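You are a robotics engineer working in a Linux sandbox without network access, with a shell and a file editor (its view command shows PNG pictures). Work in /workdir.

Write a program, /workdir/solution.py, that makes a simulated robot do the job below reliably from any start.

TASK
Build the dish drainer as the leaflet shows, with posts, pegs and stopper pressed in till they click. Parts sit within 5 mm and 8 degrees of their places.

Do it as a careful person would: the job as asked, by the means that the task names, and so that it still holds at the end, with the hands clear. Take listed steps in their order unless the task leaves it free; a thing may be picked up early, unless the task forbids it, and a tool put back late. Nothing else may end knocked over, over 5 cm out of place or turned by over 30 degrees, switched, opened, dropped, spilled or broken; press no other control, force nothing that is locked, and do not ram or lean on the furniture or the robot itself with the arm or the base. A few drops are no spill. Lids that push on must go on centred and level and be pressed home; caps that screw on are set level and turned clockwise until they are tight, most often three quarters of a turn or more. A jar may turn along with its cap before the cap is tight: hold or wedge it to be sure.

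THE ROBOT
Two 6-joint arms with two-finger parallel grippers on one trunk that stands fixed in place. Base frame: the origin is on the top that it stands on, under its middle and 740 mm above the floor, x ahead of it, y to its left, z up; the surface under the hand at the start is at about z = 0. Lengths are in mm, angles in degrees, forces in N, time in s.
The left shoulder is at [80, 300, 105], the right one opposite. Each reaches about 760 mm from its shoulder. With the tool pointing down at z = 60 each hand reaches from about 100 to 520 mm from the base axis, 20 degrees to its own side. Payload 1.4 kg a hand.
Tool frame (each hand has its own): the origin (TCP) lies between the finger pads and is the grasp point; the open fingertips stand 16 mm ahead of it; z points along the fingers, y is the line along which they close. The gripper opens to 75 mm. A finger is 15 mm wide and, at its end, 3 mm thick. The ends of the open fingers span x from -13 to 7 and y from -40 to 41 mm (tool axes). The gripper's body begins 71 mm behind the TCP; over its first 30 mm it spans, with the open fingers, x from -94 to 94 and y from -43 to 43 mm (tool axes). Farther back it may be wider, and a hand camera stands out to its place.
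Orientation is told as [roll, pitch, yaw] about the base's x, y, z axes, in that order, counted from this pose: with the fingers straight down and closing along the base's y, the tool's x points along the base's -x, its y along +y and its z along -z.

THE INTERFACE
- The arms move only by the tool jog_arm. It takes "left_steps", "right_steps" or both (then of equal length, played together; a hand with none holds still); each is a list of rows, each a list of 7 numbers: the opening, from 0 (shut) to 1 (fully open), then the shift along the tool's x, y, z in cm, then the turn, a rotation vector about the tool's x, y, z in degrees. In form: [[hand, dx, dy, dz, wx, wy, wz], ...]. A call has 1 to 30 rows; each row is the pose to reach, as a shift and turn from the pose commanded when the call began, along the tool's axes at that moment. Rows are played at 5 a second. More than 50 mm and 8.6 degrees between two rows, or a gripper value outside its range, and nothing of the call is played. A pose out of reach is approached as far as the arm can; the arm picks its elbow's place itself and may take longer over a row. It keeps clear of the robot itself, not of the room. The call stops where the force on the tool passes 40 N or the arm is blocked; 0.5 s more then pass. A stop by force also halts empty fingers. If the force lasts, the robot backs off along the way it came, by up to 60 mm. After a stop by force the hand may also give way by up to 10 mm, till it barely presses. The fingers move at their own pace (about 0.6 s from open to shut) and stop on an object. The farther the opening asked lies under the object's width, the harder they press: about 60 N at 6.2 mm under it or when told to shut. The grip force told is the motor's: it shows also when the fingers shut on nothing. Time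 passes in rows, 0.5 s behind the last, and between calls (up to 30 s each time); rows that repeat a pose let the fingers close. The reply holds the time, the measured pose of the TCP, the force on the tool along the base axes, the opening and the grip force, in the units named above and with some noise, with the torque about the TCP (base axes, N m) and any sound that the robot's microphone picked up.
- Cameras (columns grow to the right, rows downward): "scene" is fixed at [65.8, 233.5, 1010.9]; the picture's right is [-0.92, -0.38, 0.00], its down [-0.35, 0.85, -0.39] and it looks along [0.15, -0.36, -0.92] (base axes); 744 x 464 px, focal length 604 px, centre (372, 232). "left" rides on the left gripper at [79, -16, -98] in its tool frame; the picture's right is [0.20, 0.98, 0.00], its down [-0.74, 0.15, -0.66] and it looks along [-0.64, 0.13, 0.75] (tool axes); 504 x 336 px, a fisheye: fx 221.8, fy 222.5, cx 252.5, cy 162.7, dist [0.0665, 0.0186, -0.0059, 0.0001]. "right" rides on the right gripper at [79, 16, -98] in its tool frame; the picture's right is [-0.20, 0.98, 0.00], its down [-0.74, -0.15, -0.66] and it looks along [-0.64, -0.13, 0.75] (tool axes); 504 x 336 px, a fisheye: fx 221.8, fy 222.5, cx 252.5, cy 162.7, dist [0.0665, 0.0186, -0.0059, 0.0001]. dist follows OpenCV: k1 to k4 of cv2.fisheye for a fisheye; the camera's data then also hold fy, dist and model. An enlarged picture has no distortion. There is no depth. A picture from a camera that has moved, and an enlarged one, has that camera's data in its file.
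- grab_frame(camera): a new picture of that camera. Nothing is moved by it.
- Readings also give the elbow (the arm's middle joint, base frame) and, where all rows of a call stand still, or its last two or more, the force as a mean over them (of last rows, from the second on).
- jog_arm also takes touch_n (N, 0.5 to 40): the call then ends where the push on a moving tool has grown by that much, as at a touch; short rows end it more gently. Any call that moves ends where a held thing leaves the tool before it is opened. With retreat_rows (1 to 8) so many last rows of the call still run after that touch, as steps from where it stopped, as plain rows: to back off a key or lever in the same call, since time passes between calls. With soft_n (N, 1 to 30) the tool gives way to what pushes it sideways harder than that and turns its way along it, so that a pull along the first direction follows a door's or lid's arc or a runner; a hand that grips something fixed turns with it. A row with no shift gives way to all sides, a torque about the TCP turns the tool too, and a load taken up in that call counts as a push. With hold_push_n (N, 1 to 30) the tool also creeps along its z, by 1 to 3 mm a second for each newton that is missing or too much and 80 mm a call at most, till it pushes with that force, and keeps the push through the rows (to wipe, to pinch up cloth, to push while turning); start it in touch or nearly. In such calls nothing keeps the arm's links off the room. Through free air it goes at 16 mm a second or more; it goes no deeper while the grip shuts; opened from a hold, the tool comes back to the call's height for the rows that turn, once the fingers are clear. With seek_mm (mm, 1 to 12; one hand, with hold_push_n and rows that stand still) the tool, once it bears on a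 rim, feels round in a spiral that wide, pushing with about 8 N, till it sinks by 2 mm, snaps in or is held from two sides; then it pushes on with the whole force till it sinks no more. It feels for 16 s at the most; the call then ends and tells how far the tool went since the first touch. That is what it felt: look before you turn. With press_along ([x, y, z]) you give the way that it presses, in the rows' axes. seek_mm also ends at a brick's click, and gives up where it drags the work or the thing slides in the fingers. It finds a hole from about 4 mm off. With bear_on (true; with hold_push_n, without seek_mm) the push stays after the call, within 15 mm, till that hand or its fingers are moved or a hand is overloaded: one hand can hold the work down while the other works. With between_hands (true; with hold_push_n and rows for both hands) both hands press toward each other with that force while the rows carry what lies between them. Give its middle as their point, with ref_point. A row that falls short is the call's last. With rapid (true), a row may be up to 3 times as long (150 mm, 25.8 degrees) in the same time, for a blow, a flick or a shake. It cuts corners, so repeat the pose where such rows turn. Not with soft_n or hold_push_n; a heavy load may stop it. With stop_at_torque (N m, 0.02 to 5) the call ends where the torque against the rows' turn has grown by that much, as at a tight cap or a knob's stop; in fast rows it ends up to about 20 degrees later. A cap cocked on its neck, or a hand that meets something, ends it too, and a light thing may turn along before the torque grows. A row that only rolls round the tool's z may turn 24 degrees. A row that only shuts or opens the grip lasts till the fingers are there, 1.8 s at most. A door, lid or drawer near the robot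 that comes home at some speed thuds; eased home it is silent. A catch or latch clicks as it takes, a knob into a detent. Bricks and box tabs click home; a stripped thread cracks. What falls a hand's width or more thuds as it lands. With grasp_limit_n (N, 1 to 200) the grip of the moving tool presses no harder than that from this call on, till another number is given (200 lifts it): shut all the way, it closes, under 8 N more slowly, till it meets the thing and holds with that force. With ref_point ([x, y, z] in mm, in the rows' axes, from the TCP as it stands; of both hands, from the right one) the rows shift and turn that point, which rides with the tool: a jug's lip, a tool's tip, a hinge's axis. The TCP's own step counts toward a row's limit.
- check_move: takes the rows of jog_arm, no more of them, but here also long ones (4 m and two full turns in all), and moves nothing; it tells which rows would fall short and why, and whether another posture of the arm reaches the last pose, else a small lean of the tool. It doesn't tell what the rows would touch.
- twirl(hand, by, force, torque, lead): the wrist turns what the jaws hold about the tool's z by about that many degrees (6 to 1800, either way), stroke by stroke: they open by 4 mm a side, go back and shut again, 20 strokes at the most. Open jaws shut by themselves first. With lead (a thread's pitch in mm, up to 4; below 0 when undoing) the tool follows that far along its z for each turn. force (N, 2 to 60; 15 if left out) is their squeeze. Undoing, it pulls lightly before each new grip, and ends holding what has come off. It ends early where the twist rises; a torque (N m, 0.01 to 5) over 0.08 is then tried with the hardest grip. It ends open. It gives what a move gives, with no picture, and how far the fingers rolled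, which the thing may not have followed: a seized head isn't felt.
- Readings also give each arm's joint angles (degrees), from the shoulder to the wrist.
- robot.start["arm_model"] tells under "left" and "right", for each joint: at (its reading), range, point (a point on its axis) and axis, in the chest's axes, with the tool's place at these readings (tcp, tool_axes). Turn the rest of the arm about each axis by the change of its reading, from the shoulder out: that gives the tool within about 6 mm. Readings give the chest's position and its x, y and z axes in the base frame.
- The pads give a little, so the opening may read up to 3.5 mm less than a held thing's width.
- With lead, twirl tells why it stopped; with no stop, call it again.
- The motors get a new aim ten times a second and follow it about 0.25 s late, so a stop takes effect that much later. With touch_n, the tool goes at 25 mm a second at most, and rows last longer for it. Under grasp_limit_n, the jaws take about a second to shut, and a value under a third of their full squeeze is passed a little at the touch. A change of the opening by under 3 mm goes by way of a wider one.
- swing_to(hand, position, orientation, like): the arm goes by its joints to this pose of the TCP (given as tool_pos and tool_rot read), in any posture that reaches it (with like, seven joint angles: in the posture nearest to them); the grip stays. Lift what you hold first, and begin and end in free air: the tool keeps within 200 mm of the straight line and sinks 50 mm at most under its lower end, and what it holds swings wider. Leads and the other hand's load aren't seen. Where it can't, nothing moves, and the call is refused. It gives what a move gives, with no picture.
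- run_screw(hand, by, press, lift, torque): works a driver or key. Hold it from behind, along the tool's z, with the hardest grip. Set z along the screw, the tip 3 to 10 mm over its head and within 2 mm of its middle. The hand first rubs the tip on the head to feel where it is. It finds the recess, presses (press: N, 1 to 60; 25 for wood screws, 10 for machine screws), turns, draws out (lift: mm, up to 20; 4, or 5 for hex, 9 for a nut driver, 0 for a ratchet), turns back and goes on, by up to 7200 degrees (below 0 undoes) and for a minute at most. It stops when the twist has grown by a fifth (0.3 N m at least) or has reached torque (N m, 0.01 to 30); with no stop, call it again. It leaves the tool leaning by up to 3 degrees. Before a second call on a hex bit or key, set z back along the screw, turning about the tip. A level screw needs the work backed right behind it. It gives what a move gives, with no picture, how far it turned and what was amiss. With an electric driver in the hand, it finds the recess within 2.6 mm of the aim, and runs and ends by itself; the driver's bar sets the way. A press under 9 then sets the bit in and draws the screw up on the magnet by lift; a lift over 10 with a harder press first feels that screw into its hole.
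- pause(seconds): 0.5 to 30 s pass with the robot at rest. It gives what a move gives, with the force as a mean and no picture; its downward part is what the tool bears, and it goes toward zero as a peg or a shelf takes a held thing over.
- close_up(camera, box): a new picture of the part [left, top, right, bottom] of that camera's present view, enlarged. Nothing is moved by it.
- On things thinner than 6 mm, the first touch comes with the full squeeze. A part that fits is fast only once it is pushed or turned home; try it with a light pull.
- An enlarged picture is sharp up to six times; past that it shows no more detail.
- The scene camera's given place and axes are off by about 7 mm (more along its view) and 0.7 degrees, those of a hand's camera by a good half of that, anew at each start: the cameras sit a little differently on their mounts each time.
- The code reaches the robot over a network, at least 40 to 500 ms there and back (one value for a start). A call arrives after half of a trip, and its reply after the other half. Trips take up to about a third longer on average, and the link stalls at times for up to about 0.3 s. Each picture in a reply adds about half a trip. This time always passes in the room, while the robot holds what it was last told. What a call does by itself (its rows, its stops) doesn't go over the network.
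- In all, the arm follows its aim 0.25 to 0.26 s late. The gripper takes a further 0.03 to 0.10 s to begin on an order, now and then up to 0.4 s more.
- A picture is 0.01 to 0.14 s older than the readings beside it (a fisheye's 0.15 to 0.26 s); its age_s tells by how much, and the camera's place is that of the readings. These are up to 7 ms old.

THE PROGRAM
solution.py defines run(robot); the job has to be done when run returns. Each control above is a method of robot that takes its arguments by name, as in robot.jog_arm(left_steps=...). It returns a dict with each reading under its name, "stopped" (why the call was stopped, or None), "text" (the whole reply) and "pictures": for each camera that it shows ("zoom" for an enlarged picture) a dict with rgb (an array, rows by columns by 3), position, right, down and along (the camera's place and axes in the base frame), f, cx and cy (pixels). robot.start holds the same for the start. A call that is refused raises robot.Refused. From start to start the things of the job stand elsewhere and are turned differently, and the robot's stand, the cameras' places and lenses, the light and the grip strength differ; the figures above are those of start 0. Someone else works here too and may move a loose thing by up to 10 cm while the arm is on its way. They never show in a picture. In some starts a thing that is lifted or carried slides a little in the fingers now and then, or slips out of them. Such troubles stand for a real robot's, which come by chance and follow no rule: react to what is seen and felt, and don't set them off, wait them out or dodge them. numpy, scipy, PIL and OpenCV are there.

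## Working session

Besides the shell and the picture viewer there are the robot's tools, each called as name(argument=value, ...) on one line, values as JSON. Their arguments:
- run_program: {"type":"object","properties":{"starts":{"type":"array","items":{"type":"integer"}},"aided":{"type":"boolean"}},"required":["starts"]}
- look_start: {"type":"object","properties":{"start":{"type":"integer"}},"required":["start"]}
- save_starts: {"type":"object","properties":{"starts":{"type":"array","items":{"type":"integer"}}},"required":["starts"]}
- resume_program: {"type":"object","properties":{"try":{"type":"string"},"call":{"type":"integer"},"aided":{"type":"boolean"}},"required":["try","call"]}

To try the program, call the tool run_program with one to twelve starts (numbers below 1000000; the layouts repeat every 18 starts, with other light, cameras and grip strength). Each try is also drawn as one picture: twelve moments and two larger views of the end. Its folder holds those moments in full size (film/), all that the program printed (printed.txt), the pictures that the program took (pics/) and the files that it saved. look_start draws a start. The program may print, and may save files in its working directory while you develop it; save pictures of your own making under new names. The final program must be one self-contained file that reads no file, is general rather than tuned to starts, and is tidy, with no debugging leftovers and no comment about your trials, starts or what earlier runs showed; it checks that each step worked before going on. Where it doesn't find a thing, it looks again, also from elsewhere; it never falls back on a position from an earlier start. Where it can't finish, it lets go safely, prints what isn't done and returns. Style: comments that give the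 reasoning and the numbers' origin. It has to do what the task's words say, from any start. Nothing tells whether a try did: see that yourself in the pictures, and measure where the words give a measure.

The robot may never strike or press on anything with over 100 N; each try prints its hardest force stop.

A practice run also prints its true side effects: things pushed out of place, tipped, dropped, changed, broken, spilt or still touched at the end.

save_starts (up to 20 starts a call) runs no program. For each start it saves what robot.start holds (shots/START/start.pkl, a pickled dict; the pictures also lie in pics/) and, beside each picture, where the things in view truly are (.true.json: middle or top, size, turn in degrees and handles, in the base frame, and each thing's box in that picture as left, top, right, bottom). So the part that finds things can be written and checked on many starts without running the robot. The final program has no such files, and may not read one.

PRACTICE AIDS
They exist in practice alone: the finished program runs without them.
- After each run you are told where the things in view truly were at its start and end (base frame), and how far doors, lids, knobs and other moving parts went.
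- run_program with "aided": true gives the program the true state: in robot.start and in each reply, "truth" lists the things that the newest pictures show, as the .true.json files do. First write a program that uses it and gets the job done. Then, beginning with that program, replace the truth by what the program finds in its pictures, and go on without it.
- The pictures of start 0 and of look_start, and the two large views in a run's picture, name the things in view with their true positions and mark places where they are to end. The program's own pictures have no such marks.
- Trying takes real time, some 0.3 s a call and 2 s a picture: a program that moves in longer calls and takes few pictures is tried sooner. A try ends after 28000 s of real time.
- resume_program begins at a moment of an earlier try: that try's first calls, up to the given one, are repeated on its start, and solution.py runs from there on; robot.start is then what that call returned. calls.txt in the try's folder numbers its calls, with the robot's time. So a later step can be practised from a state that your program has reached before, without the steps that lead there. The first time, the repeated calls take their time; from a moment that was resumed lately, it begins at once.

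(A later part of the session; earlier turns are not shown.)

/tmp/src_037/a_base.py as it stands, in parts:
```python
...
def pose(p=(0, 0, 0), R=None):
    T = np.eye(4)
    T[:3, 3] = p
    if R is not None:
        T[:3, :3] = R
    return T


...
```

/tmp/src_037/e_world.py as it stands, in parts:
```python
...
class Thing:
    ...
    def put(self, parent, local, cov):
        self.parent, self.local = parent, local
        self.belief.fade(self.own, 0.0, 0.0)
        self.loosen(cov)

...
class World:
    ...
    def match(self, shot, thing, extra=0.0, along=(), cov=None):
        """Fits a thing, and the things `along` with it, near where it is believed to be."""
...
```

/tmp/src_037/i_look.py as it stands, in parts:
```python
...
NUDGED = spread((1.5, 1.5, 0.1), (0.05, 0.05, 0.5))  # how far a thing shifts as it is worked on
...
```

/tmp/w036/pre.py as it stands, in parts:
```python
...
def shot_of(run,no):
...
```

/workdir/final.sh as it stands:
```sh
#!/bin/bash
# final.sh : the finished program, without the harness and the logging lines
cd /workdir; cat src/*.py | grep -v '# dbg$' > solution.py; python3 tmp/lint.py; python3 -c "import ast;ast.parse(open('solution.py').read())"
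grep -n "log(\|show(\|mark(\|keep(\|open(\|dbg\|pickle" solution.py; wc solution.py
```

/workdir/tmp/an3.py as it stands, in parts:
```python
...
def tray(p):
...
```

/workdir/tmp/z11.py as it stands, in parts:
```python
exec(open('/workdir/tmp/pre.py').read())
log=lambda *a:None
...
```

```bash
cd /workdir && sed -n 150,300p src/e_world.py
```

```text
    def pose(self, x=None):
        return links(self.base, self.true_angles(x))[6]

    def unknowns(self):
        return self.own

    def pass_through(self, q):
        travel = np.degrees(np.abs(q - self.q))
        self.way = np.clip(self.way + np.degrees(q - self.q) / 0.15, -1, 1)
        keep = np.exp(-travel / 3)
        self.belief.fade(self.own[18:], keep, np.diag(np.radians(self.SLACK) ** 2 * (1 - keep ** 2)))
        # The offsets themselves differ a little from posture to posture.
        self.belief.fade(self.own[:6], 1.0, np.diag(np.radians(0.06) ** 2 * travel / 60))
        self.q = q

    def set_slack(self, degrees):
        """Starts the slack anew: wide while a touch may bend the arm, narrow afterwards."""
        self.belief.fade(self.own[18:], 0.0, np.diag(np.radians(degrees) ** 2))

    def absorb(self, read):
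        self.read = read
        self.pass_through(angles(self.base, read))
        self.lever = self.levers(self.q)

    def balls(self, q, opening):
        """The hand's balls and the links' balls at true angles q."""
        frames = links(self.base, q)
        hand = carried(frames[6], np.vstack([finger_balls(opening), palm_balls(opening, self.side)]))
        return hand, np.concatenate([carried(frames[k], b) for k, b in LINK_BALLS.items()], -2)

    def load(self):
        """The held part's balls in the tool's frame."""
        return carried(self.held.relative(), part_balls(self.held.kind)) if self.held else np.zeros((0, 4))

    def bulk(self, q, loaded=True):
        """The whole arm as a few big balls."""
        frames, half = links(self.base, q), self.opening / 2
        hand = [palm_balls(self.opening, self.side), [(-3, 0, 0, half + 16), (-15, 0, -32, half + 28)]]
        return np.concatenate([carried(frames[6], np.vstack(hand + [self.load()] * loaded))]
                              + [carried(frames[k], b) for k, b in LINK_BALLS.items()], -2)


class Shot:
    """A picture, its camera, and where the robot itself is in the way. Good until that camera moves."""

    def __init__(self, world, name, pic, whole=None):
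        self.name, self.pic, self.view = name, pic, View(pic, whole and whole.view.gain)
        self.arm = world.arms.get(name)
        self.camera = self.arm.camera if self.arm else world.scene
        self.aim = inv(whole.view.given) @ self.view.given if whole else np.eye(4)
        mask = np.zeros((self.view.h, self.view.w), np.uint8)
        back = inv(self.pose())
        for arm in world.arms.values():
            hand, limbs = arm.balls(arm.true_angles(), arm.opening)
            if arm is self.arm:
                fingers = Shape('black', finger_pieces(arm.opening) + [block(48, 75, -100, -62, at=(-42, 0))])
                for _, _, uv in silhouettes(self.view, fingers, back @ arm.pose()):
                    cv2.fillPoly(mask, [uv], 1, shift=4)
                    cv2.polylines(mask, [uv], True, 1, int(self.view.f[0] / 60), shift=4)
            balls = carried(back, limbs[:6] if arm is self.arm else np.vstack([hand, limbs]))
            balls = balls[balls[:, 2] > balls[:, 3]]
            far = balls[:, 2] if self.view.dist is None else np.linalg.norm(balls[:, :3], axis=1)
            radii = self.view.f[0] * (balls[:, 3] + 4) / far
            for uv, r in zip(np.clip(self.view.project(balls[:, :3]), -4000, 4000), radii):
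                cv2.circle(mask, (int(uv[0]), int(uv[1])), int(r + 1), 1, -1)
        self.blocked = mask > 0

    def fill_from(self, earlier):
        """Fills in what the arms hide now from an earlier picture of the same fixed camera."""
        now, then = (np.minimum(cv2.distanceTransform((~s.blocked).astype(np.uint8), cv2.DIST_L2, 3), 30)
                     for s in (self, earlier))
        both = (now >= 30) & (then >= 30)
        old = earlier.view.rgb * self.view.rgb[both].mean(0) / earlier.view.rgb[both].mean(0)
        share = cv2.blur((then > now).astype(np.float32), (5, 5))[..., None]
        rgb = np.clip(share * old + (1 - share) * self.view.rgb, 0, 255).astype(np.uint8)
        self.view, self.blocked = View({**self.pic, 'rgb': rgb}), self.blocked & earlier.blocked
        return self

    def frozen(self):
        """A copy that stays good after the camera has moved."""
        kept = copy.copy(self)
        kept.camera = Thing(Belief(), 'camera', None, self.camera.pose())
        return kept

    def pose(self, x=None):
        return self.camera.pose(x) @ self.aim

    def pixels(self, points):
        return self.view.project(apply(inv(self.pose()), points))

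    def shows(self, points):
        """Which points lie in the picture, with no arm in front."""
        uv = self.pixels(points)
        ahead = apply(inv(self.pose()), points)[..., 2] > 10
        px = np.clip(uv, 0, [self.view.w - 1, self.view.h - 1]).astype(int)
        return ahead & self.view.inside(uv) & ~self.blocked[px[..., 1], px[..., 0]]

    def on_level(self, uv, z):
        """Where the rays through these pixels meet the height z."""
        C = self.pose()
        d = self.view.rays(uv) @ C[:3, :3].T
        return C[:3, 3] + d * ((z - C[2, 3]) / np.minimum(d[..., 2:], -0.05))


KIT = {'tray': 1, 'leaflet': 1, 'holder': 1, 'rack': 1, 'long rail': 2, 'short rail': 2, 'cup': 2, 'stopper': 1,
       'hoop': 6, 'post': 4, 'peg': 2}


class World:
    def __init__(self, start):
        self.belief = Belief()
        self.arms = {name: Arm(self.belief, name, start) for name in BASES}
        self.scene = Thing(self.belief, 'camera', None, View.placed(start['pictures']['scene']), spread((6, 6, 9), 0.7))
        self.things = [Thing(self.belief, kind) for kind, count in KIT.items() for _ in range(count)]
        self.tray, self.leaflet, self.holder, self.rack = self.things[:4]
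        for part, place in zip(self.all('post') + self.all('peg'), HOLDER_PLACES[1:]):
            part.put(self.holder, place, IN_HOLE[part.kind])
        for part, place in zip(self.all('hoop'), RACK_PLACES):
            part.put(self.rack, place, IN_HOLE[part.kind])
        # The jars and the wall are kept as rays of the scene camera, so that they follow its corrections.
        self.jar_rays, self.wall_rays = [], []

    def rays_to(self, points):
        return list(apply(inv(self.scene.pose()), np.reshape(points, (-1, 3))))

    def on_rays(self, rays, z):
        C = self.scene.pose()
        return [C[:3, 3] + d * (z - C[2, 3]) / d[2] for d in np.reshape(rays, (-1, 3)) @ C[:3, :3].T]

    @property
    def jars(self):
        return self.on_rays(self.jar_rays, JAR_LID)

    @property
    def wall(self):
        """Two points on the foot of the wall that bounds the table on the right, if it was seen."""
        return self.on_rays(self.wall_rays, 0.0)

    def standing(self, but=()):
        """The kind, shape and pose of all that is known to stand about, the jars included."""
        return ([(t.kind, t.shape, t.pose()) for t in self.known() if t not in but]
                + [('jar', SHAPES['jar'], flat(x, y)) for x, y, _ in self.jars])

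    def right_edge(self):
        return np.mean(self.wall, 0)[1] if self.wall else -740.0

    def all(self, kind):
        return [t for t in self.things if t.kind == kind]

    def known(self):
```

```bash
cd /workdir && export OMP_NUM_THREADS=1 OPENBLAS_NUM_THREADS=1 && ls runs/037_start163/st | grep shot04[123] | tr '\n' ' ' && cat > tmp/x1.py <<'E'
exec(open('/workdir/tmp/pre.py').read())
def log(*a): pass
for no in (413,416,431):
    try: w,s=shot_of('037_start163',no)
    except Exception as e: print(no,e); continue
    if not w.tray.known: print(no,'unknown'); continue
    f=w.match(s,w.tray); print(no,s.name,round(f.share,2),f.total)
    T=w.tray.pose()
    for d in [(5,0),(0,5),(10,0),(0,10),(20,0),(0,20),(0,27),(0,-27),(15,15),(40,0),(0,54)]:
        w,s=shot_of('037_start163',no)
        P=w.tray.pose().copy(); P[:2,3]+=d
        w.tray.put(None,P,NUDGED)
        f=w.match(s,w.tray); print('   ',d,round(f.share,2),f.total,np.round(w.tray.pose()[:2,3]-T[:2,3],1))
E
python3 tmp/x1.py
```

```text
shot0412.pkl shot0413.pkl shot0416.pkl shot0417.pkl shot0419.pkl shot0424.pkl shot0428.pkl shot0431.pkl shot0433.pkl shot0434.pkl shot0436.pkl shot0437.pkl shot0439.pkl 413 scene 0.72 110
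    (5, 0) 0.45 154 [5. 0.]
    (0, 5) 0.67 107 [0. 5.]
    (10, 0) 0.41 115 [10.  0.]
    (0, 10) 0.53 121 [ 0. 10.]
    (20, 0) 0.04 97 [20.  0.]
    (0, 20) 0.59 123 [ 0. 20.]
    (0, 27) 0.55 123 [ 0. 27.]
    (0, -27) 0.62 113 [  0. -27.]
    (15, 15) 0.24 173 [15. 15.]
    (40, 0) 0.22 87 [40.  0.]
    (0, 54) 0.5 115 [ 0. 54.]
416 right 0.35 80
    (5, 0) 0.13 77 [5. 0.]
    (0, 5) 0.24 90 [0. 5.]
    (10, 0) 0.12 75 [10.  0.]
    (0, 10) 0.12 92 [ 0. 10.]
    (20, 0) 0.03 65 [20.  0.]
    (0, 20) 0.16 95 [ 0. 20.]
    (0, 27) 0.18 95 [ 0. 27.]
    (0, -27) 0.14 92 [  0. -27.]
    (15, 15) 0.03 72 [15. 15.]
    (40, 0) 0.01 78 [40.  0.]
    (0, 54) 0.1 59 [ 0. 54.]
431 unknown
```

```bash
cd /workdir && ./final.sh && cp solution.py keep/final_038.py && grep -n -i "start [0-9]\|trial\|earlier run\|run 0\|truth\|debug" solution.py; head -40 solution.py
```

```text
long lines 11 max 134
1346:                    and (np.abs(np.diff(np.log(light[1:-1] + 0.05))) < 0.15).all())
  2793  18840 140818 solution.py
"""Builds the dish drainer in the leaflet's order: stopper, hoops, posts, pegs, cups, long rails, short rails.

Things are found by their colour and measured by fitting their edges to the pictures. For each part
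the program picks the arm and grasp with the most room, aims the part at its seat by eye, lowers it,
and presses plugs till they click. Every step is checked by ear, eye or grip; after a failed one it
looks at the table again and goes on from what it sees. Lengths are in mm, poses are 4 x 4 matrices.
"""

import copy
import math
from functools import cache, cached_property

import numpy as np
import cv2
from scipy.linalg import block_diag
from scipy.spatial.distance import cdist
from scipy.spatial.transform import Rotation

# ---------------------------------------------------------------- rigid motions


def rot(vec):
    """Rotation matrix of a rotation vector in radians."""
    return cv2.Rodrigues(np.asarray(vec, float).reshape(3, 1))[0]


def rotvec(R):
    v = 0.5 * np.array([R[2, 1] - R[1, 2], R[0, 2] - R[2, 0], R[1, 0] - R[0, 1]])
    sine, cosine = math.sqrt(v @ v), 0.5 * (R[0, 0] + R[1, 1] + R[2, 2] - 1)
    if cosine < -0.9:  # near half a turn, v loses the axis
        return Rotation.from_matrix(R[:3, :3]).as_rotvec()
    return v * math.atan2(sine, cosine) / max(sine, 1e-15)


def pose(p=(0, 0, 0), R=None):
    T = np.eye(4)
    T[:3, 3] = p
    if R is not None:
        T[:3, :3] = R
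    return T
```

run_program(starts=[114,115,116,121,122,124,125,130,131,132,133,135], aided=false)

```text
start 114: the program ran to its end; ended at 1000 s after 438 calls; force stops 0; side effects: none; picture: runs/038_start114/film.png
truly, at the start (base frame, mm): drip tray middle [401.0, -317.0, 11.0], turned -88.0 degrees; plate hoop middle [313.0, -579.0, 47.0], turned -14.0 degrees; plate hoop middle [348.0, -587.0, 47.0], turned -14.0 degrees; plate hoop middle [383.0, -596.0, 47.0], turned -14.0 degrees; plate hoop middle [418.0, -604.0, 47.0], turned -14.0 degrees; plate hoop middle [453.0, -613.0, 47.0], turned -14.0 degrees; plate hoop middle [488.0, -621.0, 47.0], turned -14.0 degrees; cutlery cup middle [161.0, -370.0, 40.0], turned -81.0 degrees; cutlery cup middle [196.0, -590.0, 40.0], turned 85.0 degrees; long rail middle [219.0, -327.0, 7.0], turned -90.0 degrees; short rail middle [384.0, -119.0, 7.0], turned 5.0 degrees; long rail middle [257.0, -328.0, 7.0], turned -92.0 degrees; short rail middle [325.0, -64.0, 7.0], turned -1.0 degrees; corner post middle [210.0, -4.0, 50.0], turned 98.0 degrees; corner post middle [253.0, 3.0, 50.0], turned 98.0 degrees; corner post middle [297.0, 9.0, 50.0], turned 98.0 degrees
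truly, at the end (base frame, mm): drip tray middle [401.0, -316.0, 11.0], turned -88.0 degrees; plate hoop middle [398.0, -199.0, 47.0], turned 92.0 degrees; plate hoop middle [399.0, -225.0, 47.0], turned 92.0 degrees; plate hoop middle [400.0, -252.0, 47.0], turned 91.0 degrees; plate hoop middle [400.0, -280.0, 47.0], turned 92.0 degrees; plate hoop middle [400.0, -307.0, 47.0], turned 92.0 degrees; plate hoop middle [402.0, -334.0, 47.0], turned 91.0 degrees; cutlery cup middle [370.0, -420.0, 45.0], turned -89.0 degrees; cutlery cup middle [439.0, -419.0, 45.0], turned 92.0 degrees; long rail middle [484.0, -314.0, 68.0], turned -88.0 degrees; short rail middle [396.0, -173.0, 82.0], turned 2.0 degrees; long rail middle [317.0, -318.0, 68.0], turned 92.0 degrees; short rail middle [404.0, -459.0, 82.0], turned 2.0 degrees; corner post middle [322.0, -462.0, 50.0], turned 48.0 degrees; corner post middle [480.0, -171.0, 50.0], turned 85.0 degrees; corner post middle [314.0, -176.0, 50.0], turned 115.0 degrees
The dish drainer is built.

start 115: the program ran to its end; ended at 969 s after 460 calls; force stops 0; side effects: none; picture: runs/038_start115/film.png
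truly, at the start (base frame, mm): drip tray middle [389.0, -220.0, 11.0], turned -86.0 degrees; plate hoop middle [316.0, -458.0, 47.0], turned 0.0 degrees; plate hoop middle [352.0, -458.0, 47.0], turned 0.0 degrees; plate hoop middle [388.0, -458.0, 47.0], turned 0.0 degrees; plate hoop middle [424.0, -458.0, 47.0], turned 0.0 degrees; plate hoop middle [460.0, -458.0, 47.0], turned 0.0 degrees; plate hoop middle [496.0, -458.0, 47.0], turned 0.0 degrees; cutlery cup middle [415.0, -565.0, 40.0], turned 111.0 degrees; cutlery cup middle [191.0, -487.0, 40.0], turned 15.0 degrees; long rail middle [240.0, -158.0, 7.0], turned 88.0 degrees; short rail middle [410.0, -19.0, 7.0], turned -2.0 degrees; long rail middle [171.0, -214.0, 7.0], turned 95.0 degrees; short rail middle [386.0, 31.0, 7.0], turned -1.0 degrees; corner post middle [206.0, 80.0, 50.0], turned 91.0 degrees; corner post middle [250.0, 80.0, 50.0], turned 91.0 degrees; corner post middle [294.0, 81.0, 50.0], turned 91.0 degrees
truly, at the end (base frame, mm): drip tray middle [389.0, -220.0, 11.0], turned -86.0 degrees; plate hoop middle [390.0, -238.0, 47.0], turned 94.0 degrees; plate hoop middle [388.0, -210.0, 47.0], turned 95.0 degrees; plate hoop middle [386.0, -183.0, 47.0], turned 94.0 degrees; plate hoop middle [385.0, -157.0, 47.0], turned 94.0 degrees; plate hoop middle [383.0, -130.0, 47.0], turned 94.0 degrees; plate hoop middle [380.0, -103.0, 47.0], turned 94.0 degrees; cutlery cup middle [362.0, -326.0, 45.0], turned -86.0 degrees; cutlery cup middle [431.0, -321.0, 45.0], turned 94.0 degrees; long rail middle [472.0, -214.0, 68.0], turned -86.0 degrees; short rail middle [401.0, -363.0, 82.0], turned 4.0 degrees; long rail middle [307.0, -227.0, 68.0], turned 94.0 degrees; short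 rail middle [378.0, -78.0, 82.0], turned 4.0 degrees; corner post middle [483.0, -357.0, 50.0], turned 65.0 degrees; corner post middle [317.0, -369.0, 50.0], turned 58.0 degrees; corner post middle [461.0, -71.0, 50.0], turned 94.0 degrees
The dish drainer is built.

start 116: the program ran to its end; ended at 835 s after 419 calls; force stops 0; side effects: none; picture: runs/038_start116/film.png
truly, at the start (base frame, mm): drip tray middle [412.0, -67.0, 11.0], turned -92.0 degrees; plate hoop middle [248.0, -361.0, 47.0], turned 17.0 degrees; plate hoop middle [282.0, -351.0, 47.0], turned 17.0 degrees; plate hoop middle [317.0, -341.0, 47.0], turned 17.0 degrees; plate hoop middle [351.0, -330.0, 47.0], turned 17.0 degrees; plate hoop middle [386.0, -320.0, 47.0], turned 17.0 degrees; plate hoop middle [420.0, -310.0, 47.0], turned 17.0 degrees; cutlery cup middle [79.0, -136.0, 40.0], turned -133.0 degrees; long rail middle [188.0, -18.0, 7.0], turned -96.0 degrees; short rail middle [422.0, 131.0, 7.0], turned -5.0 degrees; long rail middle [271.0, -37.0, 7.0], turned -91.0 degrees; short rail middle [323.0, 198.0, 7.0], turned -4.0 degrees; corner post middle [374.0, 278.0, 50.0], turned 84.0 degrees; corner post middle [418.0, 273.0, 50.0], turned 84.0 degrees; corner post middle [461.0, 269.0, 50.0], turned 84.0 degrees; corner post middle [505.0, 264.0, 50.0], turned 84.0 degrees
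truly, at the end (base frame, mm): drip tray middle [414.0, -67.0, 11.0], turned -92.0 degrees; plate hoop middle [413.0, -84.0, 47.0], turned 88.0 degrees; plate hoop middle [414.0, -58.0, 47.0], turned 88.0 degrees; plate hoop middle [415.0, -31.0, 47.0], turned 88.0 degrees; plate hoop middle [416.0, -4.0, 47.0], turned 88.0 degrees; plate hoop middle [417.0, 23.0, 47.0], turned 88.0 degrees; plate hoop middle [418.0, 50.0, 47.0], turned 88.0 degrees; cutlery cup middle [377.0, -170.0, 45.0], turned 87.0 degrees; cutlery cup middle [444.0, -172.0, 45.0], turned 87.0 degrees; long rail middle [497.0, -70.0, 68.0], turned -92.0 degrees; short rail middle [409.0, -210.0, 82.0], turned -2.0 degrees; long rail middle [331.0, -65.0, 68.0], turned -92.0 degrees; short rail middle [418.0, 75.0, 82.0], turned -2.0 degrees; corner post middle [492.0, -213.0, 50.0], turned 27.0 degrees; corner post middle [326.0, -207.0, 50.0], turned -31.0 degrees; corner post middle [502.0, 73.0, 50.0], turned 65.0 degrees
stopper: out of reach
The dish drainer is built.

start 121: the program ran to its end; ended at 899 s after 406 calls; force stops 0; side effects: none; picture: runs/038_start121/film.png
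truly, at the start (base frame, mm): drip tray middle [385.0, -305.0, 11.0], turned -84.0 degrees; plate hoop middle [316.0, -556.0, 47.0], turned 3.0 degrees; plate hoop middle [351.0, -554.0, 47.0], turned 3.0 degrees; plate hoop middle [387.0, -553.0, 47.0], turned 3.0 degrees; plate hoop middle [423.0, -551.0, 47.0], turned 3.0 degrees; plate hoop middle [459.0, -549.0, 47.0], turned 3.0 degrees; plate hoop middle [495.0, -548.0, 47.0], turned 3.0 degrees; cutlery cup middle [229.0, -651.0, 40.0], turned -49.0 degrees; cutlery cup middle [374.0, -653.0, 40.0], turned 92.0 degrees; long rail middle [215.0, -447.0, 7.0], turned -92.0 degrees; short rail middle [425.0, -104.0, 7.0], turned -4.0 degrees; long rail middle [104.0, -517.0, 7.0], turned 70.0 degrees; short rail middle [350.0, -51.0, 7.0], turned -2.0 degrees; corner post middle [219.0, 15.0, 50.0], turned 86.0 degrees; corner post middle [263.0, 12.0, 50.0], turned 86.0 degrees; corner post middle [306.0, 9.0, 50.0], turned 86.0 degrees
truly, at the end (base frame, mm): drip tray middle [386.0, -305.0, 11.0], turned -84.0 degrees; plate hoop middle [387.0, -321.0, 47.0], turned 96.0 degrees; plate hoop middle [385.0, -298.0, 47.0], turned 96.0 degrees; plate hoop middle [382.0, -268.0, 47.0], turned 97.0 degrees; plate hoop middle [379.0, -241.0, 47.0], turned 97.0 degrees; plate hoop middle [376.0, -215.0, 47.0], turned 96.0 degrees; plate hoop middle [373.0, -188.0, 47.0], turned 96.0 degrees; cutlery cup middle [364.0, -412.0, 45.0], turned 98.0 degrees; cutlery cup middle [432.0, -404.0, 45.0], turned 97.0 degrees; long rail middle [468.0, -296.0, 68.0], turned 96.0 degrees; short rail middle [402.0, -446.0, 82.0], turned 6.0 degrees; long rail middle [303.0, -314.0, 68.0], turned 96.0 degrees; short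 rail middle [369.0, -163.0, 82.0], turned 6.0 degrees; corner post middle [484.0, -438.0, 50.0], turned 60.0 degrees; corner post middle [319.0, -456.0, 50.0], turned 45.0 degrees; corner post middle [452.0, -153.0, 50.0], turned 90.0 degrees
The dish drainer is built.

start 122: the program ran to its end; ended at 972 s after 460 calls; force stops 0; side effects: none; picture: runs/038_start122/film.png
truly, at the start (base frame, mm): drip tray middle [410.0, -50.0, 11.0], turned -91.0 degrees; plate hoop middle [332.0, -341.0, 47.0], turned -2.0 degrees; plate hoop middle [368.0, -342.0, 47.0], turned -2.0 degrees; plate hoop middle [404.0, -344.0, 47.0], turned -2.0 degrees; plate hoop middle [440.0, -345.0, 47.0], turned -2.0 degrees; plate hoop middle [476.0, -347.0, 47.0], turned -2.0 degrees; plate hoop middle [512.0, -348.0, 47.0], turned -2.0 degrees; cutlery cup middle [240.0, -395.0, 40.0], turned -68.0 degrees; cutlery cup middle [44.0, -156.0, 40.0], turned -39.0 degrees; long rail middle [215.0, -47.0, 7.0], turned 92.0 degrees; short rail middle [403.0, 144.0, 7.0], turned 3.0 degrees; long rail middle [276.0, -21.0, 7.0], turned -90.0 degrees; short rail middle [396.0, 188.0, 7.0], turned -3.0 degrees; corner post middle [209.0, 239.0, 50.0], turned 91.0 degrees; corner post middle [253.0, 240.0, 50.0], turned 91.0 degrees; corner post middle [297.0, 240.0, 50.0], turned 91.0 degrees
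truly, at the end (base frame, mm): drip tray middle [412.0, -50.0, 11.0], turned -91.0 degrees; plate hoop middle [411.0, -67.0, 47.0], turned 90.0 degrees; plate hoop middle [412.0, -41.0, 47.0], turned 89.0 degrees; plate hoop middle [413.0, -14.0, 47.0], turned 89.0 degrees; plate hoop middle [413.0, 13.0, 47.0], turned 89.0 degrees; plate hoop middle [413.0, 40.0, 47.0], turned 89.0 degrees; plate hoop middle [413.0, 67.0, 47.0], turned 89.0 degrees; cutlery cup middle [376.0, -154.0, 45.0], turned -91.0 degrees; cutlery cup middle [444.0, -155.0, 45.0], turned -90.0 degrees; long rail middle [494.0, -51.0, 68.0], turned 89.0 degrees; short rail middle [410.0, -194.0, 82.0], turned -1.0 degrees; long rail middle [329.0, -49.0, 68.0], turned -91.0 degrees; short rail middle [412.0, 93.0, 82.0], turned 0.0 degrees; corner post middle [327.0, -192.0, 50.0], turned 15.0 degrees; corner post middle [493.0, -194.0, 50.0], turned 15.0 degrees; corner post middle [496.0, 92.0, 50.0], turned 82.0 degrees
stopper: the fingers missed the stopper
cup: not where it was: cup
The dish drainer is built.

start 124: the program ran to its end; ended at 1218 s after 521 calls; force stops 0; side effects: none; picture: runs/038_start124/film.png
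truly, at the start (base frame, mm): drip tray middle [412.0, -256.0, 11.0], turned -87.0 degrees; plate hoop middle [307.0, -591.0, 47.0], turned -9.0 degrees; plate hoop middle [342.0, -597.0, 47.0], turned -9.0 degrees; plate hoop middle [378.0, -603.0, 47.0], turned -9.0 degrees; plate hoop middle [413.0, -609.0, 47.0], turned -9.0 degrees; plate hoop middle [449.0, -615.0, 47.0], turned -9.0 degrees; plate hoop middle [484.0, -621.0, 47.0], turned -9.0 degrees; cutlery cup middle [89.0, -445.0, 40.0], turned 64.0 degrees; cutlery cup middle [202.0, -629.0, 40.0], turned 146.0 degrees; long rail middle [199.0, -303.0, 7.0], turned -92.0 degrees; short rail middle [132.0, -161.0, 7.0], turned -96.0 degrees; long rail middle [261.0, -317.0, 7.0], turned -84.0 degrees; short rail middle [396.0, -66.0, 7.0], turned 0.0 degrees; corner post middle [146.0, -22.0, 50.0], turned 91.0 degrees; corner post middle [190.0, -22.0, 50.0], turned 91.0 degrees; corner post middle [234.0, -21.0, 50.0], turned 91.0 degrees
truly, at the end (base frame, mm): drip tray middle [412.0, -256.0, 11.0], turned -87.0 degrees; plate hoop middle [407.0, -138.0, 47.0], turned 93.0 degrees; plate hoop middle [408.0, -165.0, 47.0], turned 93.0 degrees; plate hoop middle [409.0, -193.0, 47.0], turned 92.0 degrees; plate hoop middle [410.0, -219.0, 47.0], turned 93.0 degrees; plate hoop middle [412.0, -246.0, 47.0], turned 92.0 degrees; plate hoop middle [413.0, -273.0, 47.0], turned 92.0 degrees; cutlery cup middle [450.0, -357.0, 45.0], turned 93.0 degrees; cutlery cup middle [384.0, -361.0, 45.0], turned -87.0 degrees; long rail middle [329.0, -260.0, 68.0], turned -88.0 degrees; short rail middle [40.0, -179.0, 7.0], turned -82.0 degrees; long rail middle [494.0, -252.0, 68.0], turned -87.0 degrees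; short rail middle [419.0, -398.0, 82.0], turned 3.0 degrees; corner post middle [502.0, -395.0, 50.0], turned -12.0 degrees; corner post middle [336.0, -403.0, 50.0], turned -51.0 degrees; corner post middle [489.0, -109.0, 50.0], turned 93.0 degrees
short rail: not where it was: short rail
short rail: out of reach
short rail: out of reach
short rail: out of reach
short rail: out of reach
short rail: out of reach
short rail: out of reach
short rail: out of reach
short rail: out of reach
Not mounted: short rail

start 125: the program ran to its end; ended at 835 s after 404 calls; force stops 0; side effects: none; picture: runs/038_start125/film.png
truly, at the start (base frame, mm): drip tray middle [364.0, -259.0, 11.0], turned -90.0 degrees; plate hoop middle [236.0, -557.0, 47.0], turned 2.0 degrees; plate hoop middle [272.0, -556.0, 47.0], turned 2.0 degrees; plate hoop middle [307.0, -555.0, 47.0], turned 2.0 degrees; plate hoop middle [343.0, -554.0, 47.0], turned 2.0 degrees; plate hoop middle [379.0, -553.0, 47.0], turned 2.0 degrees; plate hoop middle [415.0, -552.0, 47.0], turned 2.0 degrees; cutlery cup middle [144.0, -433.0, 40.0], turned -10.0 degrees; cutlery cup middle [96.0, -579.0, 40.0], turned 125.0 degrees; long rail middle [168.0, -171.0, 7.0], turned 84.0 degrees; short rail middle [326.0, -54.0, 7.0], turned -2.0 degrees; long rail middle [225.0, -279.0, 7.0], turned -88.0 degrees; short rail middle [350.0, -10.0, 7.0], turned 2.0 degrees; corner post middle [218.0, 56.0, 50.0], turned 90.0 degrees; corner post middle [262.0, 57.0, 50.0], turned 90.0 degrees; corner post middle [306.0, 57.0, 50.0], turned 90.0 degrees
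truly, at the end (base frame, mm): drip tray middle [364.0, -260.0, 11.0], turned -90.0 degrees; plate hoop middle [363.0, -276.0, 47.0], turned 90.0 degrees; plate hoop middle [364.0, -250.0, 47.0], turned 90.0 degrees; plate hoop middle [364.0, -222.0, 47.0], turned 90.0 degrees; plate hoop middle [364.0, -195.0, 47.0], turned 90.0 degrees; plate hoop middle [365.0, -169.0, 47.0], turned 90.0 degrees; plate hoop middle [365.0, -142.0, 47.0], turned 90.0 degrees; cutlery cup middle [396.0, -363.0, 45.0], turned -90.0 degrees; cutlery cup middle [330.0, -363.0, 45.0], turned -90.0 degrees; long rail middle [281.0, -260.0, 68.0], turned 89.0 degrees; short rail middle [364.0, -117.0, 82.0], turned -1.0 degrees; long rail middle [447.0, -260.0, 68.0], turned 90.0 degrees; short rail middle [363.0, -403.0, 82.0], turned 0.0 degrees; corner post middle [446.0, -403.0, 50.0], turned 60.0 degrees; corner post middle [280.0, -402.0, 50.0], turned 53.0 degrees; corner post middle [448.0, -117.0, 50.0], turned 90.0 degrees
The dish drainer is built.

start 130: the program ran to its end; ended at 870 s after 414 calls; force stops 0; side effects: none; picture: runs/038_start130/film.png
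truly, at the start (base frame, mm): drip tray middle [363.0, -371.0, 11.0], turned -92.0 degrees; plate hoop middle [258.0, -665.0, 47.0], turned 19.0 degrees; plate hoop middle [292.0, -654.0, 47.0], turned 19.0 degrees; plate hoop middle [326.0, -642.0, 47.0], turned 19.0 degrees; plate hoop middle [361.0, -631.0, 47.0], turned 19.0 degrees; plate hoop middle [395.0, -619.0, 47.0], turned 19.0 degrees; plate hoop middle [429.0, -608.0, 47.0], turned 19.0 degrees; cutlery cup middle [30.0, -464.0, 40.0], turned 57.0 degrees; cutlery cup middle [88.0, -595.0, 40.0], turned 120.0 degrees; long rail middle [153.0, -241.0, 7.0], turned 97.0 degrees; short rail middle [350.0, -175.0, 7.0], turned -2.0 degrees; long rail middle [213.0, -341.0, 7.0], turned -93.0 degrees; short rail middle [427.0, -119.0, 7.0], turned 1.0 degrees; corner post middle [284.0, -28.0, 50.0], turned 90.0 degrees; corner post middle [328.0, -27.0, 50.0], turned 90.0 degrees; corner post middle [372.0, -27.0, 50.0], turned 90.0 degrees
truly, at the end (base frame, mm): drip tray middle [365.0, -370.0, 11.0], turned -93.0 degrees; plate hoop middle [364.0, -387.0, 47.0], turned 88.0 degrees; plate hoop middle [366.0, -361.0, 47.0], turned 87.0 degrees; plate hoop middle [367.0, -334.0, 47.0], turned 87.0 degrees; plate hoop middle [368.0, -306.0, 47.0], turned 88.0 degrees; plate hoop middle [369.0, -279.0, 47.0], turned 88.0 degrees; plate hoop middle [370.0, -253.0, 47.0], turned 87.0 degrees; cutlery cup middle [325.0, -472.0, 45.0], turned 87.0 degrees; cutlery cup middle [394.0, -476.0, 45.0], turned 86.0 degrees; long rail middle [283.0, -366.0, 68.0], turned 87.0 degrees; short rail middle [371.0, -227.0, 82.0], turned -3.0 degrees; long rail middle [448.0, -374.0, 68.0], turned 87.0 degrees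; short rail middle [357.0, -513.0, 82.0], turned -3.0 degrees; corner post middle [441.0, -517.0, 50.0], turned 44.0 degrees; corner post middle [275.0, -509.0, 50.0], turned 12.0 degrees; corner post middle [454.0, -231.0, 50.0], turned 13.0 degrees
The dish drainer is built.

start 131: the program ran to its end; ended at 832 s after 406 calls; force stops 0; side effects: none; picture: runs/038_start131/film.png
truly, at the start (base frame, mm): drip tray middle [363.0, -258.0, 11.0], turned -87.0 degrees; plate hoop middle [223.0, -551.0, 47.0], turned 4.0 degrees; plate hoop middle [259.0, -548.0, 47.0], turned 4.0 degrees; plate hoop middle [295.0, -545.0, 47.0], turned 4.0 degrees; plate hoop middle [331.0, -542.0, 47.0], turned 4.0 degrees; plate hoop middle [367.0, -540.0, 47.0], turned 4.0 degrees; plate hoop middle [403.0, -537.0, 47.0], turned 4.0 degrees; cutlery cup middle [109.0, -419.0, 40.0], turned 40.0 degrees; cutlery cup middle [109.0, -523.0, 40.0], turned -21.0 degrees; long rail middle [151.0, -157.0, 7.0], turned 85.0 degrees; short rail middle [336.0, -54.0, 7.0], turned 2.0 degrees; long rail middle [210.0, -245.0, 7.0], turned -86.0 degrees; short rail middle [346.0, -16.0, 7.0], turned 0.0 degrees; corner post middle [298.0, 33.0, 50.0], turned 89.0 degrees; corner post middle [342.0, 33.0, 50.0], turned 89.0 degrees; corner post middle [386.0, 32.0, 50.0], turned 89.0 degrees
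truly, at the end (base frame, mm): drip tray middle [364.0, -258.0, 11.0], turned -87.0 degrees; plate hoop middle [365.0, -275.0, 47.0], turned 93.0 degrees; plate hoop middle [363.0, -248.0, 47.0], turned 93.0 degrees; plate hoop middle [361.0, -221.0, 47.0], turned 93.0 degrees; plate hoop middle [360.0, -194.0, 47.0], turned 94.0 degrees; plate hoop middle [359.0, -165.0, 47.0], turned 93.0 degrees; plate hoop middle [357.0, -140.0, 47.0], turned 93.0 degrees; cutlery cup middle [335.0, -363.0, 45.0], turned -87.0 degrees; cutlery cup middle [403.0, -359.0, 45.0], turned -87.0 degrees; long rail middle [280.0, -262.0, 68.0], turned 93.0 degrees; short rail middle [372.0, -400.0, 82.0], turned 3.0 degrees; long rail middle [447.0, -254.0, 68.0], turned 93.0 degrees; short rail middle [355.0, -115.0, 82.0], turned 3.0 degrees; corner post middle [454.0, -396.0, 50.0], turned 64.0 degrees; corner post middle [289.0, -405.0, 50.0], turned 49.0 degrees; corner post middle [439.0, -110.0, 50.0], turned 94.0 degrees
stopper: out of reach
stopper: out of reach
The dish drainer is built.

start 132: the program ran to its end; ended at 867 s after 409 calls; force stops 0; side effects: none; picture: runs/038_start132/film.png
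truly, at the start (base frame, mm): drip tray middle [401.0, -317.0, 11.0], turned -88.0 degrees; plate hoop middle [313.0, -579.0, 47.0], turned -14.0 degrees; plate hoop middle [348.0, -587.0, 47.0], turned -14.0 degrees; plate hoop middle [383.0, -596.0, 47.0], turned -14.0 degrees; plate hoop middle [418.0, -604.0, 47.0], turned -14.0 degrees; plate hoop middle [453.0, -613.0, 47.0], turned -14.0 degrees; plate hoop middle [488.0, -621.0, 47.0], turned -14.0 degrees; cutlery cup middle [161.0, -370.0, 40.0], turned -81.0 degrees; cutlery cup middle [196.0, -590.0, 40.0], turned 85.0 degrees; long rail middle [219.0, -327.0, 7.0], turned -90.0 degrees; short rail middle [384.0, -119.0, 7.0], turned 5.0 degrees; long rail middle [257.0, -328.0, 7.0], turned -92.0 degrees; short rail middle [325.0, -64.0, 7.0], turned -1.0 degrees; corner post middle [210.0, -4.0, 50.0], turned 98.0 degrees; corner post middle [253.0, 3.0, 50.0], turned 98.0 degrees; corner post middle [297.0, 9.0, 50.0], turned 98.0 degrees
truly, at the end (base frame, mm): drip tray middle [401.0, -317.0, 11.0], turned -88.0 degrees; plate hoop middle [398.0, -198.0, 47.0], turned 92.0 degrees; plate hoop middle [399.0, -226.0, 47.0], turned 92.0 degrees; plate hoop middle [400.0, -252.0, 47.0], turned 92.0 degrees; plate hoop middle [400.0, -280.0, 47.0], turned 92.0 degrees; plate hoop middle [401.0, -306.0, 47.0], turned 91.0 degrees; plate hoop middle [401.0, -334.0, 47.0], turned 91.0 degrees; cutlery cup middle [370.0, -421.0, 45.0], turned -89.0 degrees; cutlery cup middle [439.0, -419.0, 45.0], turned 92.0 degrees; long rail middle [484.0, -313.0, 68.0], turned -89.0 degrees; short rail middle [397.0, -173.0, 82.0], turned 2.0 degrees; long rail middle [318.0, -318.0, 68.0], turned 91.0 degrees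; short rail middle [406.0, -460.0, 82.0], turned 2.0 degrees; corner post middle [488.0, -457.0, 50.0], turned 54.0 degrees; corner post middle [322.0, -462.0, 50.0], turned 47.0 degrees; corner post middle [480.0, -171.0, 50.0], turned 93.0 degrees
The dish drainer is built.

start 133: the program ran to its end; ended at 1178 s after 457 calls; force stops 0; side effects: none; picture: runs/038_start133/film.png
truly, at the start (base frame, mm): drip tray middle [389.0, -220.0, 11.0], turned -86.0 degrees; plate hoop middle [316.0, -458.0, 47.0], turned 0.0 degrees; plate hoop middle [352.0, -458.0, 47.0], turned 0.0 degrees; plate hoop middle [388.0, -458.0, 47.0], turned 0.0 degrees; plate hoop middle [424.0, -458.0, 47.0], turned 0.0 degrees; plate hoop middle [460.0, -458.0, 47.0], turned 0.0 degrees; plate hoop middle [496.0, -458.0, 47.0], turned 0.0 degrees; cutlery cup middle [415.0, -565.0, 40.0], turned 111.0 degrees; cutlery cup middle [191.0, -487.0, 40.0], turned 15.0 degrees; long rail middle [240.0, -158.0, 7.0], turned 88.0 degrees; short rail middle [410.0, -19.0, 7.0], turned -2.0 degrees; long rail middle [171.0, -214.0, 7.0], turned 95.0 degrees; short rail middle [386.0, 31.0, 7.0], turned -1.0 degrees; corner post middle [206.0, 80.0, 50.0], turned 91.0 degrees; corner post middle [250.0, 80.0, 50.0], turned 91.0 degrees; corner post middle [294.0, 81.0, 50.0], turned 91.0 degrees
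truly, at the end (base frame, mm): drip tray middle [389.0, -220.0, 11.0], turned -86.0 degrees; plate hoop middle [390.0, -237.0, 47.0], turned 94.0 degrees; plate hoop middle [388.0, -211.0, 47.0], turned 94.0 degrees; plate hoop middle [387.0, -184.0, 47.0], turned 94.0 degrees; plate hoop middle [385.0, -157.0, 47.0], turned 94.0 degrees; plate hoop middle [383.0, -129.0, 47.0], turned 94.0 degrees; plate hoop middle [381.0, -103.0, 47.0], turned 94.0 degrees; cutlery cup middle [362.0, -326.0, 45.0], turned -86.0 degrees; cutlery cup middle [430.0, -321.0, 45.0], turned 94.0 degrees; long rail middle [472.0, -215.0, 68.0], turned -86.0 degrees; short rail middle [400.0, -363.0, 82.0], turned 4.0 degrees; long rail middle [306.0, -227.0, 68.0], turned 94.0 degrees; short rail middle [379.0, -78.0, 82.0], turned 4.0 degrees; corner post middle [482.0, -357.0, 50.0], turned 65.0 degrees; corner post middle [317.0, -369.0, 50.0], turned 9.0 degrees; corner post middle [462.0, -72.0, 50.0], turned 95.0 degrees
post: the post slipped out of the fingers
The dish drainer is built.

start 135: the program ran to its end; ended at 945 s after 470 calls; force stops 0; side effects: none; picture: runs/038_start135/film.png
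truly, at the start (base frame, mm): drip tray middle [410.0, -209.0, 11.0], turned -87.0 degrees; plate hoop middle [276.0, -496.0, 47.0], turned 11.0 degrees; plate hoop middle [311.0, -490.0, 47.0], turned 11.0 degrees; plate hoop middle [347.0, -483.0, 47.0], turned 11.0 degrees; plate hoop middle [382.0, -476.0, 47.0], turned 11.0 degrees; plate hoop middle [418.0, -470.0, 47.0], turned 11.0 degrees; plate hoop middle [453.0, -463.0, 47.0], turned 11.0 degrees; cutlery cup middle [169.0, -406.0, 40.0], turned 24.0 degrees; cutlery cup middle [169.0, -512.0, 40.0], turned -59.0 degrees; long rail middle [206.0, -155.0, 7.0], turned -95.0 degrees; short rail middle [396.0, -13.0, 7.0], turned 0.0 degrees; long rail middle [256.0, -101.0, 7.0], turned 91.0 degrees; short rail middle [396.0, 34.0, 7.0], turned 0.0 degrees; corner post middle [262.0, 88.0, 50.0], turned 90.0 degrees; corner post middle [306.0, 88.0, 50.0], turned 90.0 degrees; corner post middle [350.0, 87.0, 50.0], turned 90.0 degrees
truly, at the end (base frame, mm): drip tray middle [410.0, -209.0, 11.0], turned -87.0 degrees; plate hoop middle [411.0, -226.0, 47.0], turned 93.0 degrees; plate hoop middle [410.0, -198.0, 47.0], turned 93.0 degrees; plate hoop middle [408.0, -171.0, 47.0], turned 93.0 degrees; plate hoop middle [406.0, -144.0, 47.0], turned 93.0 degrees; plate hoop middle [405.0, -118.0, 47.0], turned 94.0 degrees; plate hoop middle [404.0, -91.0, 47.0], turned 94.0 degrees; cutlery cup middle [450.0, -310.0, 45.0], turned -86.0 degrees; cutlery cup middle [382.0, -314.0, 45.0], turned -87.0 degrees; long rail middle [493.0, -203.0, 68.0], turned 93.0 degrees; short rail middle [401.0, -66.0, 82.0], turned 3.0 degrees; long rail middle [327.0, -213.0, 68.0], turned 93.0 degrees; short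 rail middle [419.0, -352.0, 82.0], turned 3.0 degrees; corner post middle [501.0, -347.0, 50.0], turned 71.0 degrees; corner post middle [335.0, -356.0, 50.0], turned 64.0 degrees; corner post middle [485.0, -61.0, 50.0], turned 93.0 degrees
The dish drainer is built.
```

```bash
cd /workdir; ls runs/038_start124; grep -n -i "reach\|clear of" runs/038_start124/calls.txt | cut -c1-330 | head -30; for k in 116 131; do echo $k;  grep -n -i "reach\|clear of" runs/038_start$k/calls.txt | cut -c1-330 | head; done
```

```text
calls.txt
film
film.png
pics
printed.txt
solution.py
116
131
```

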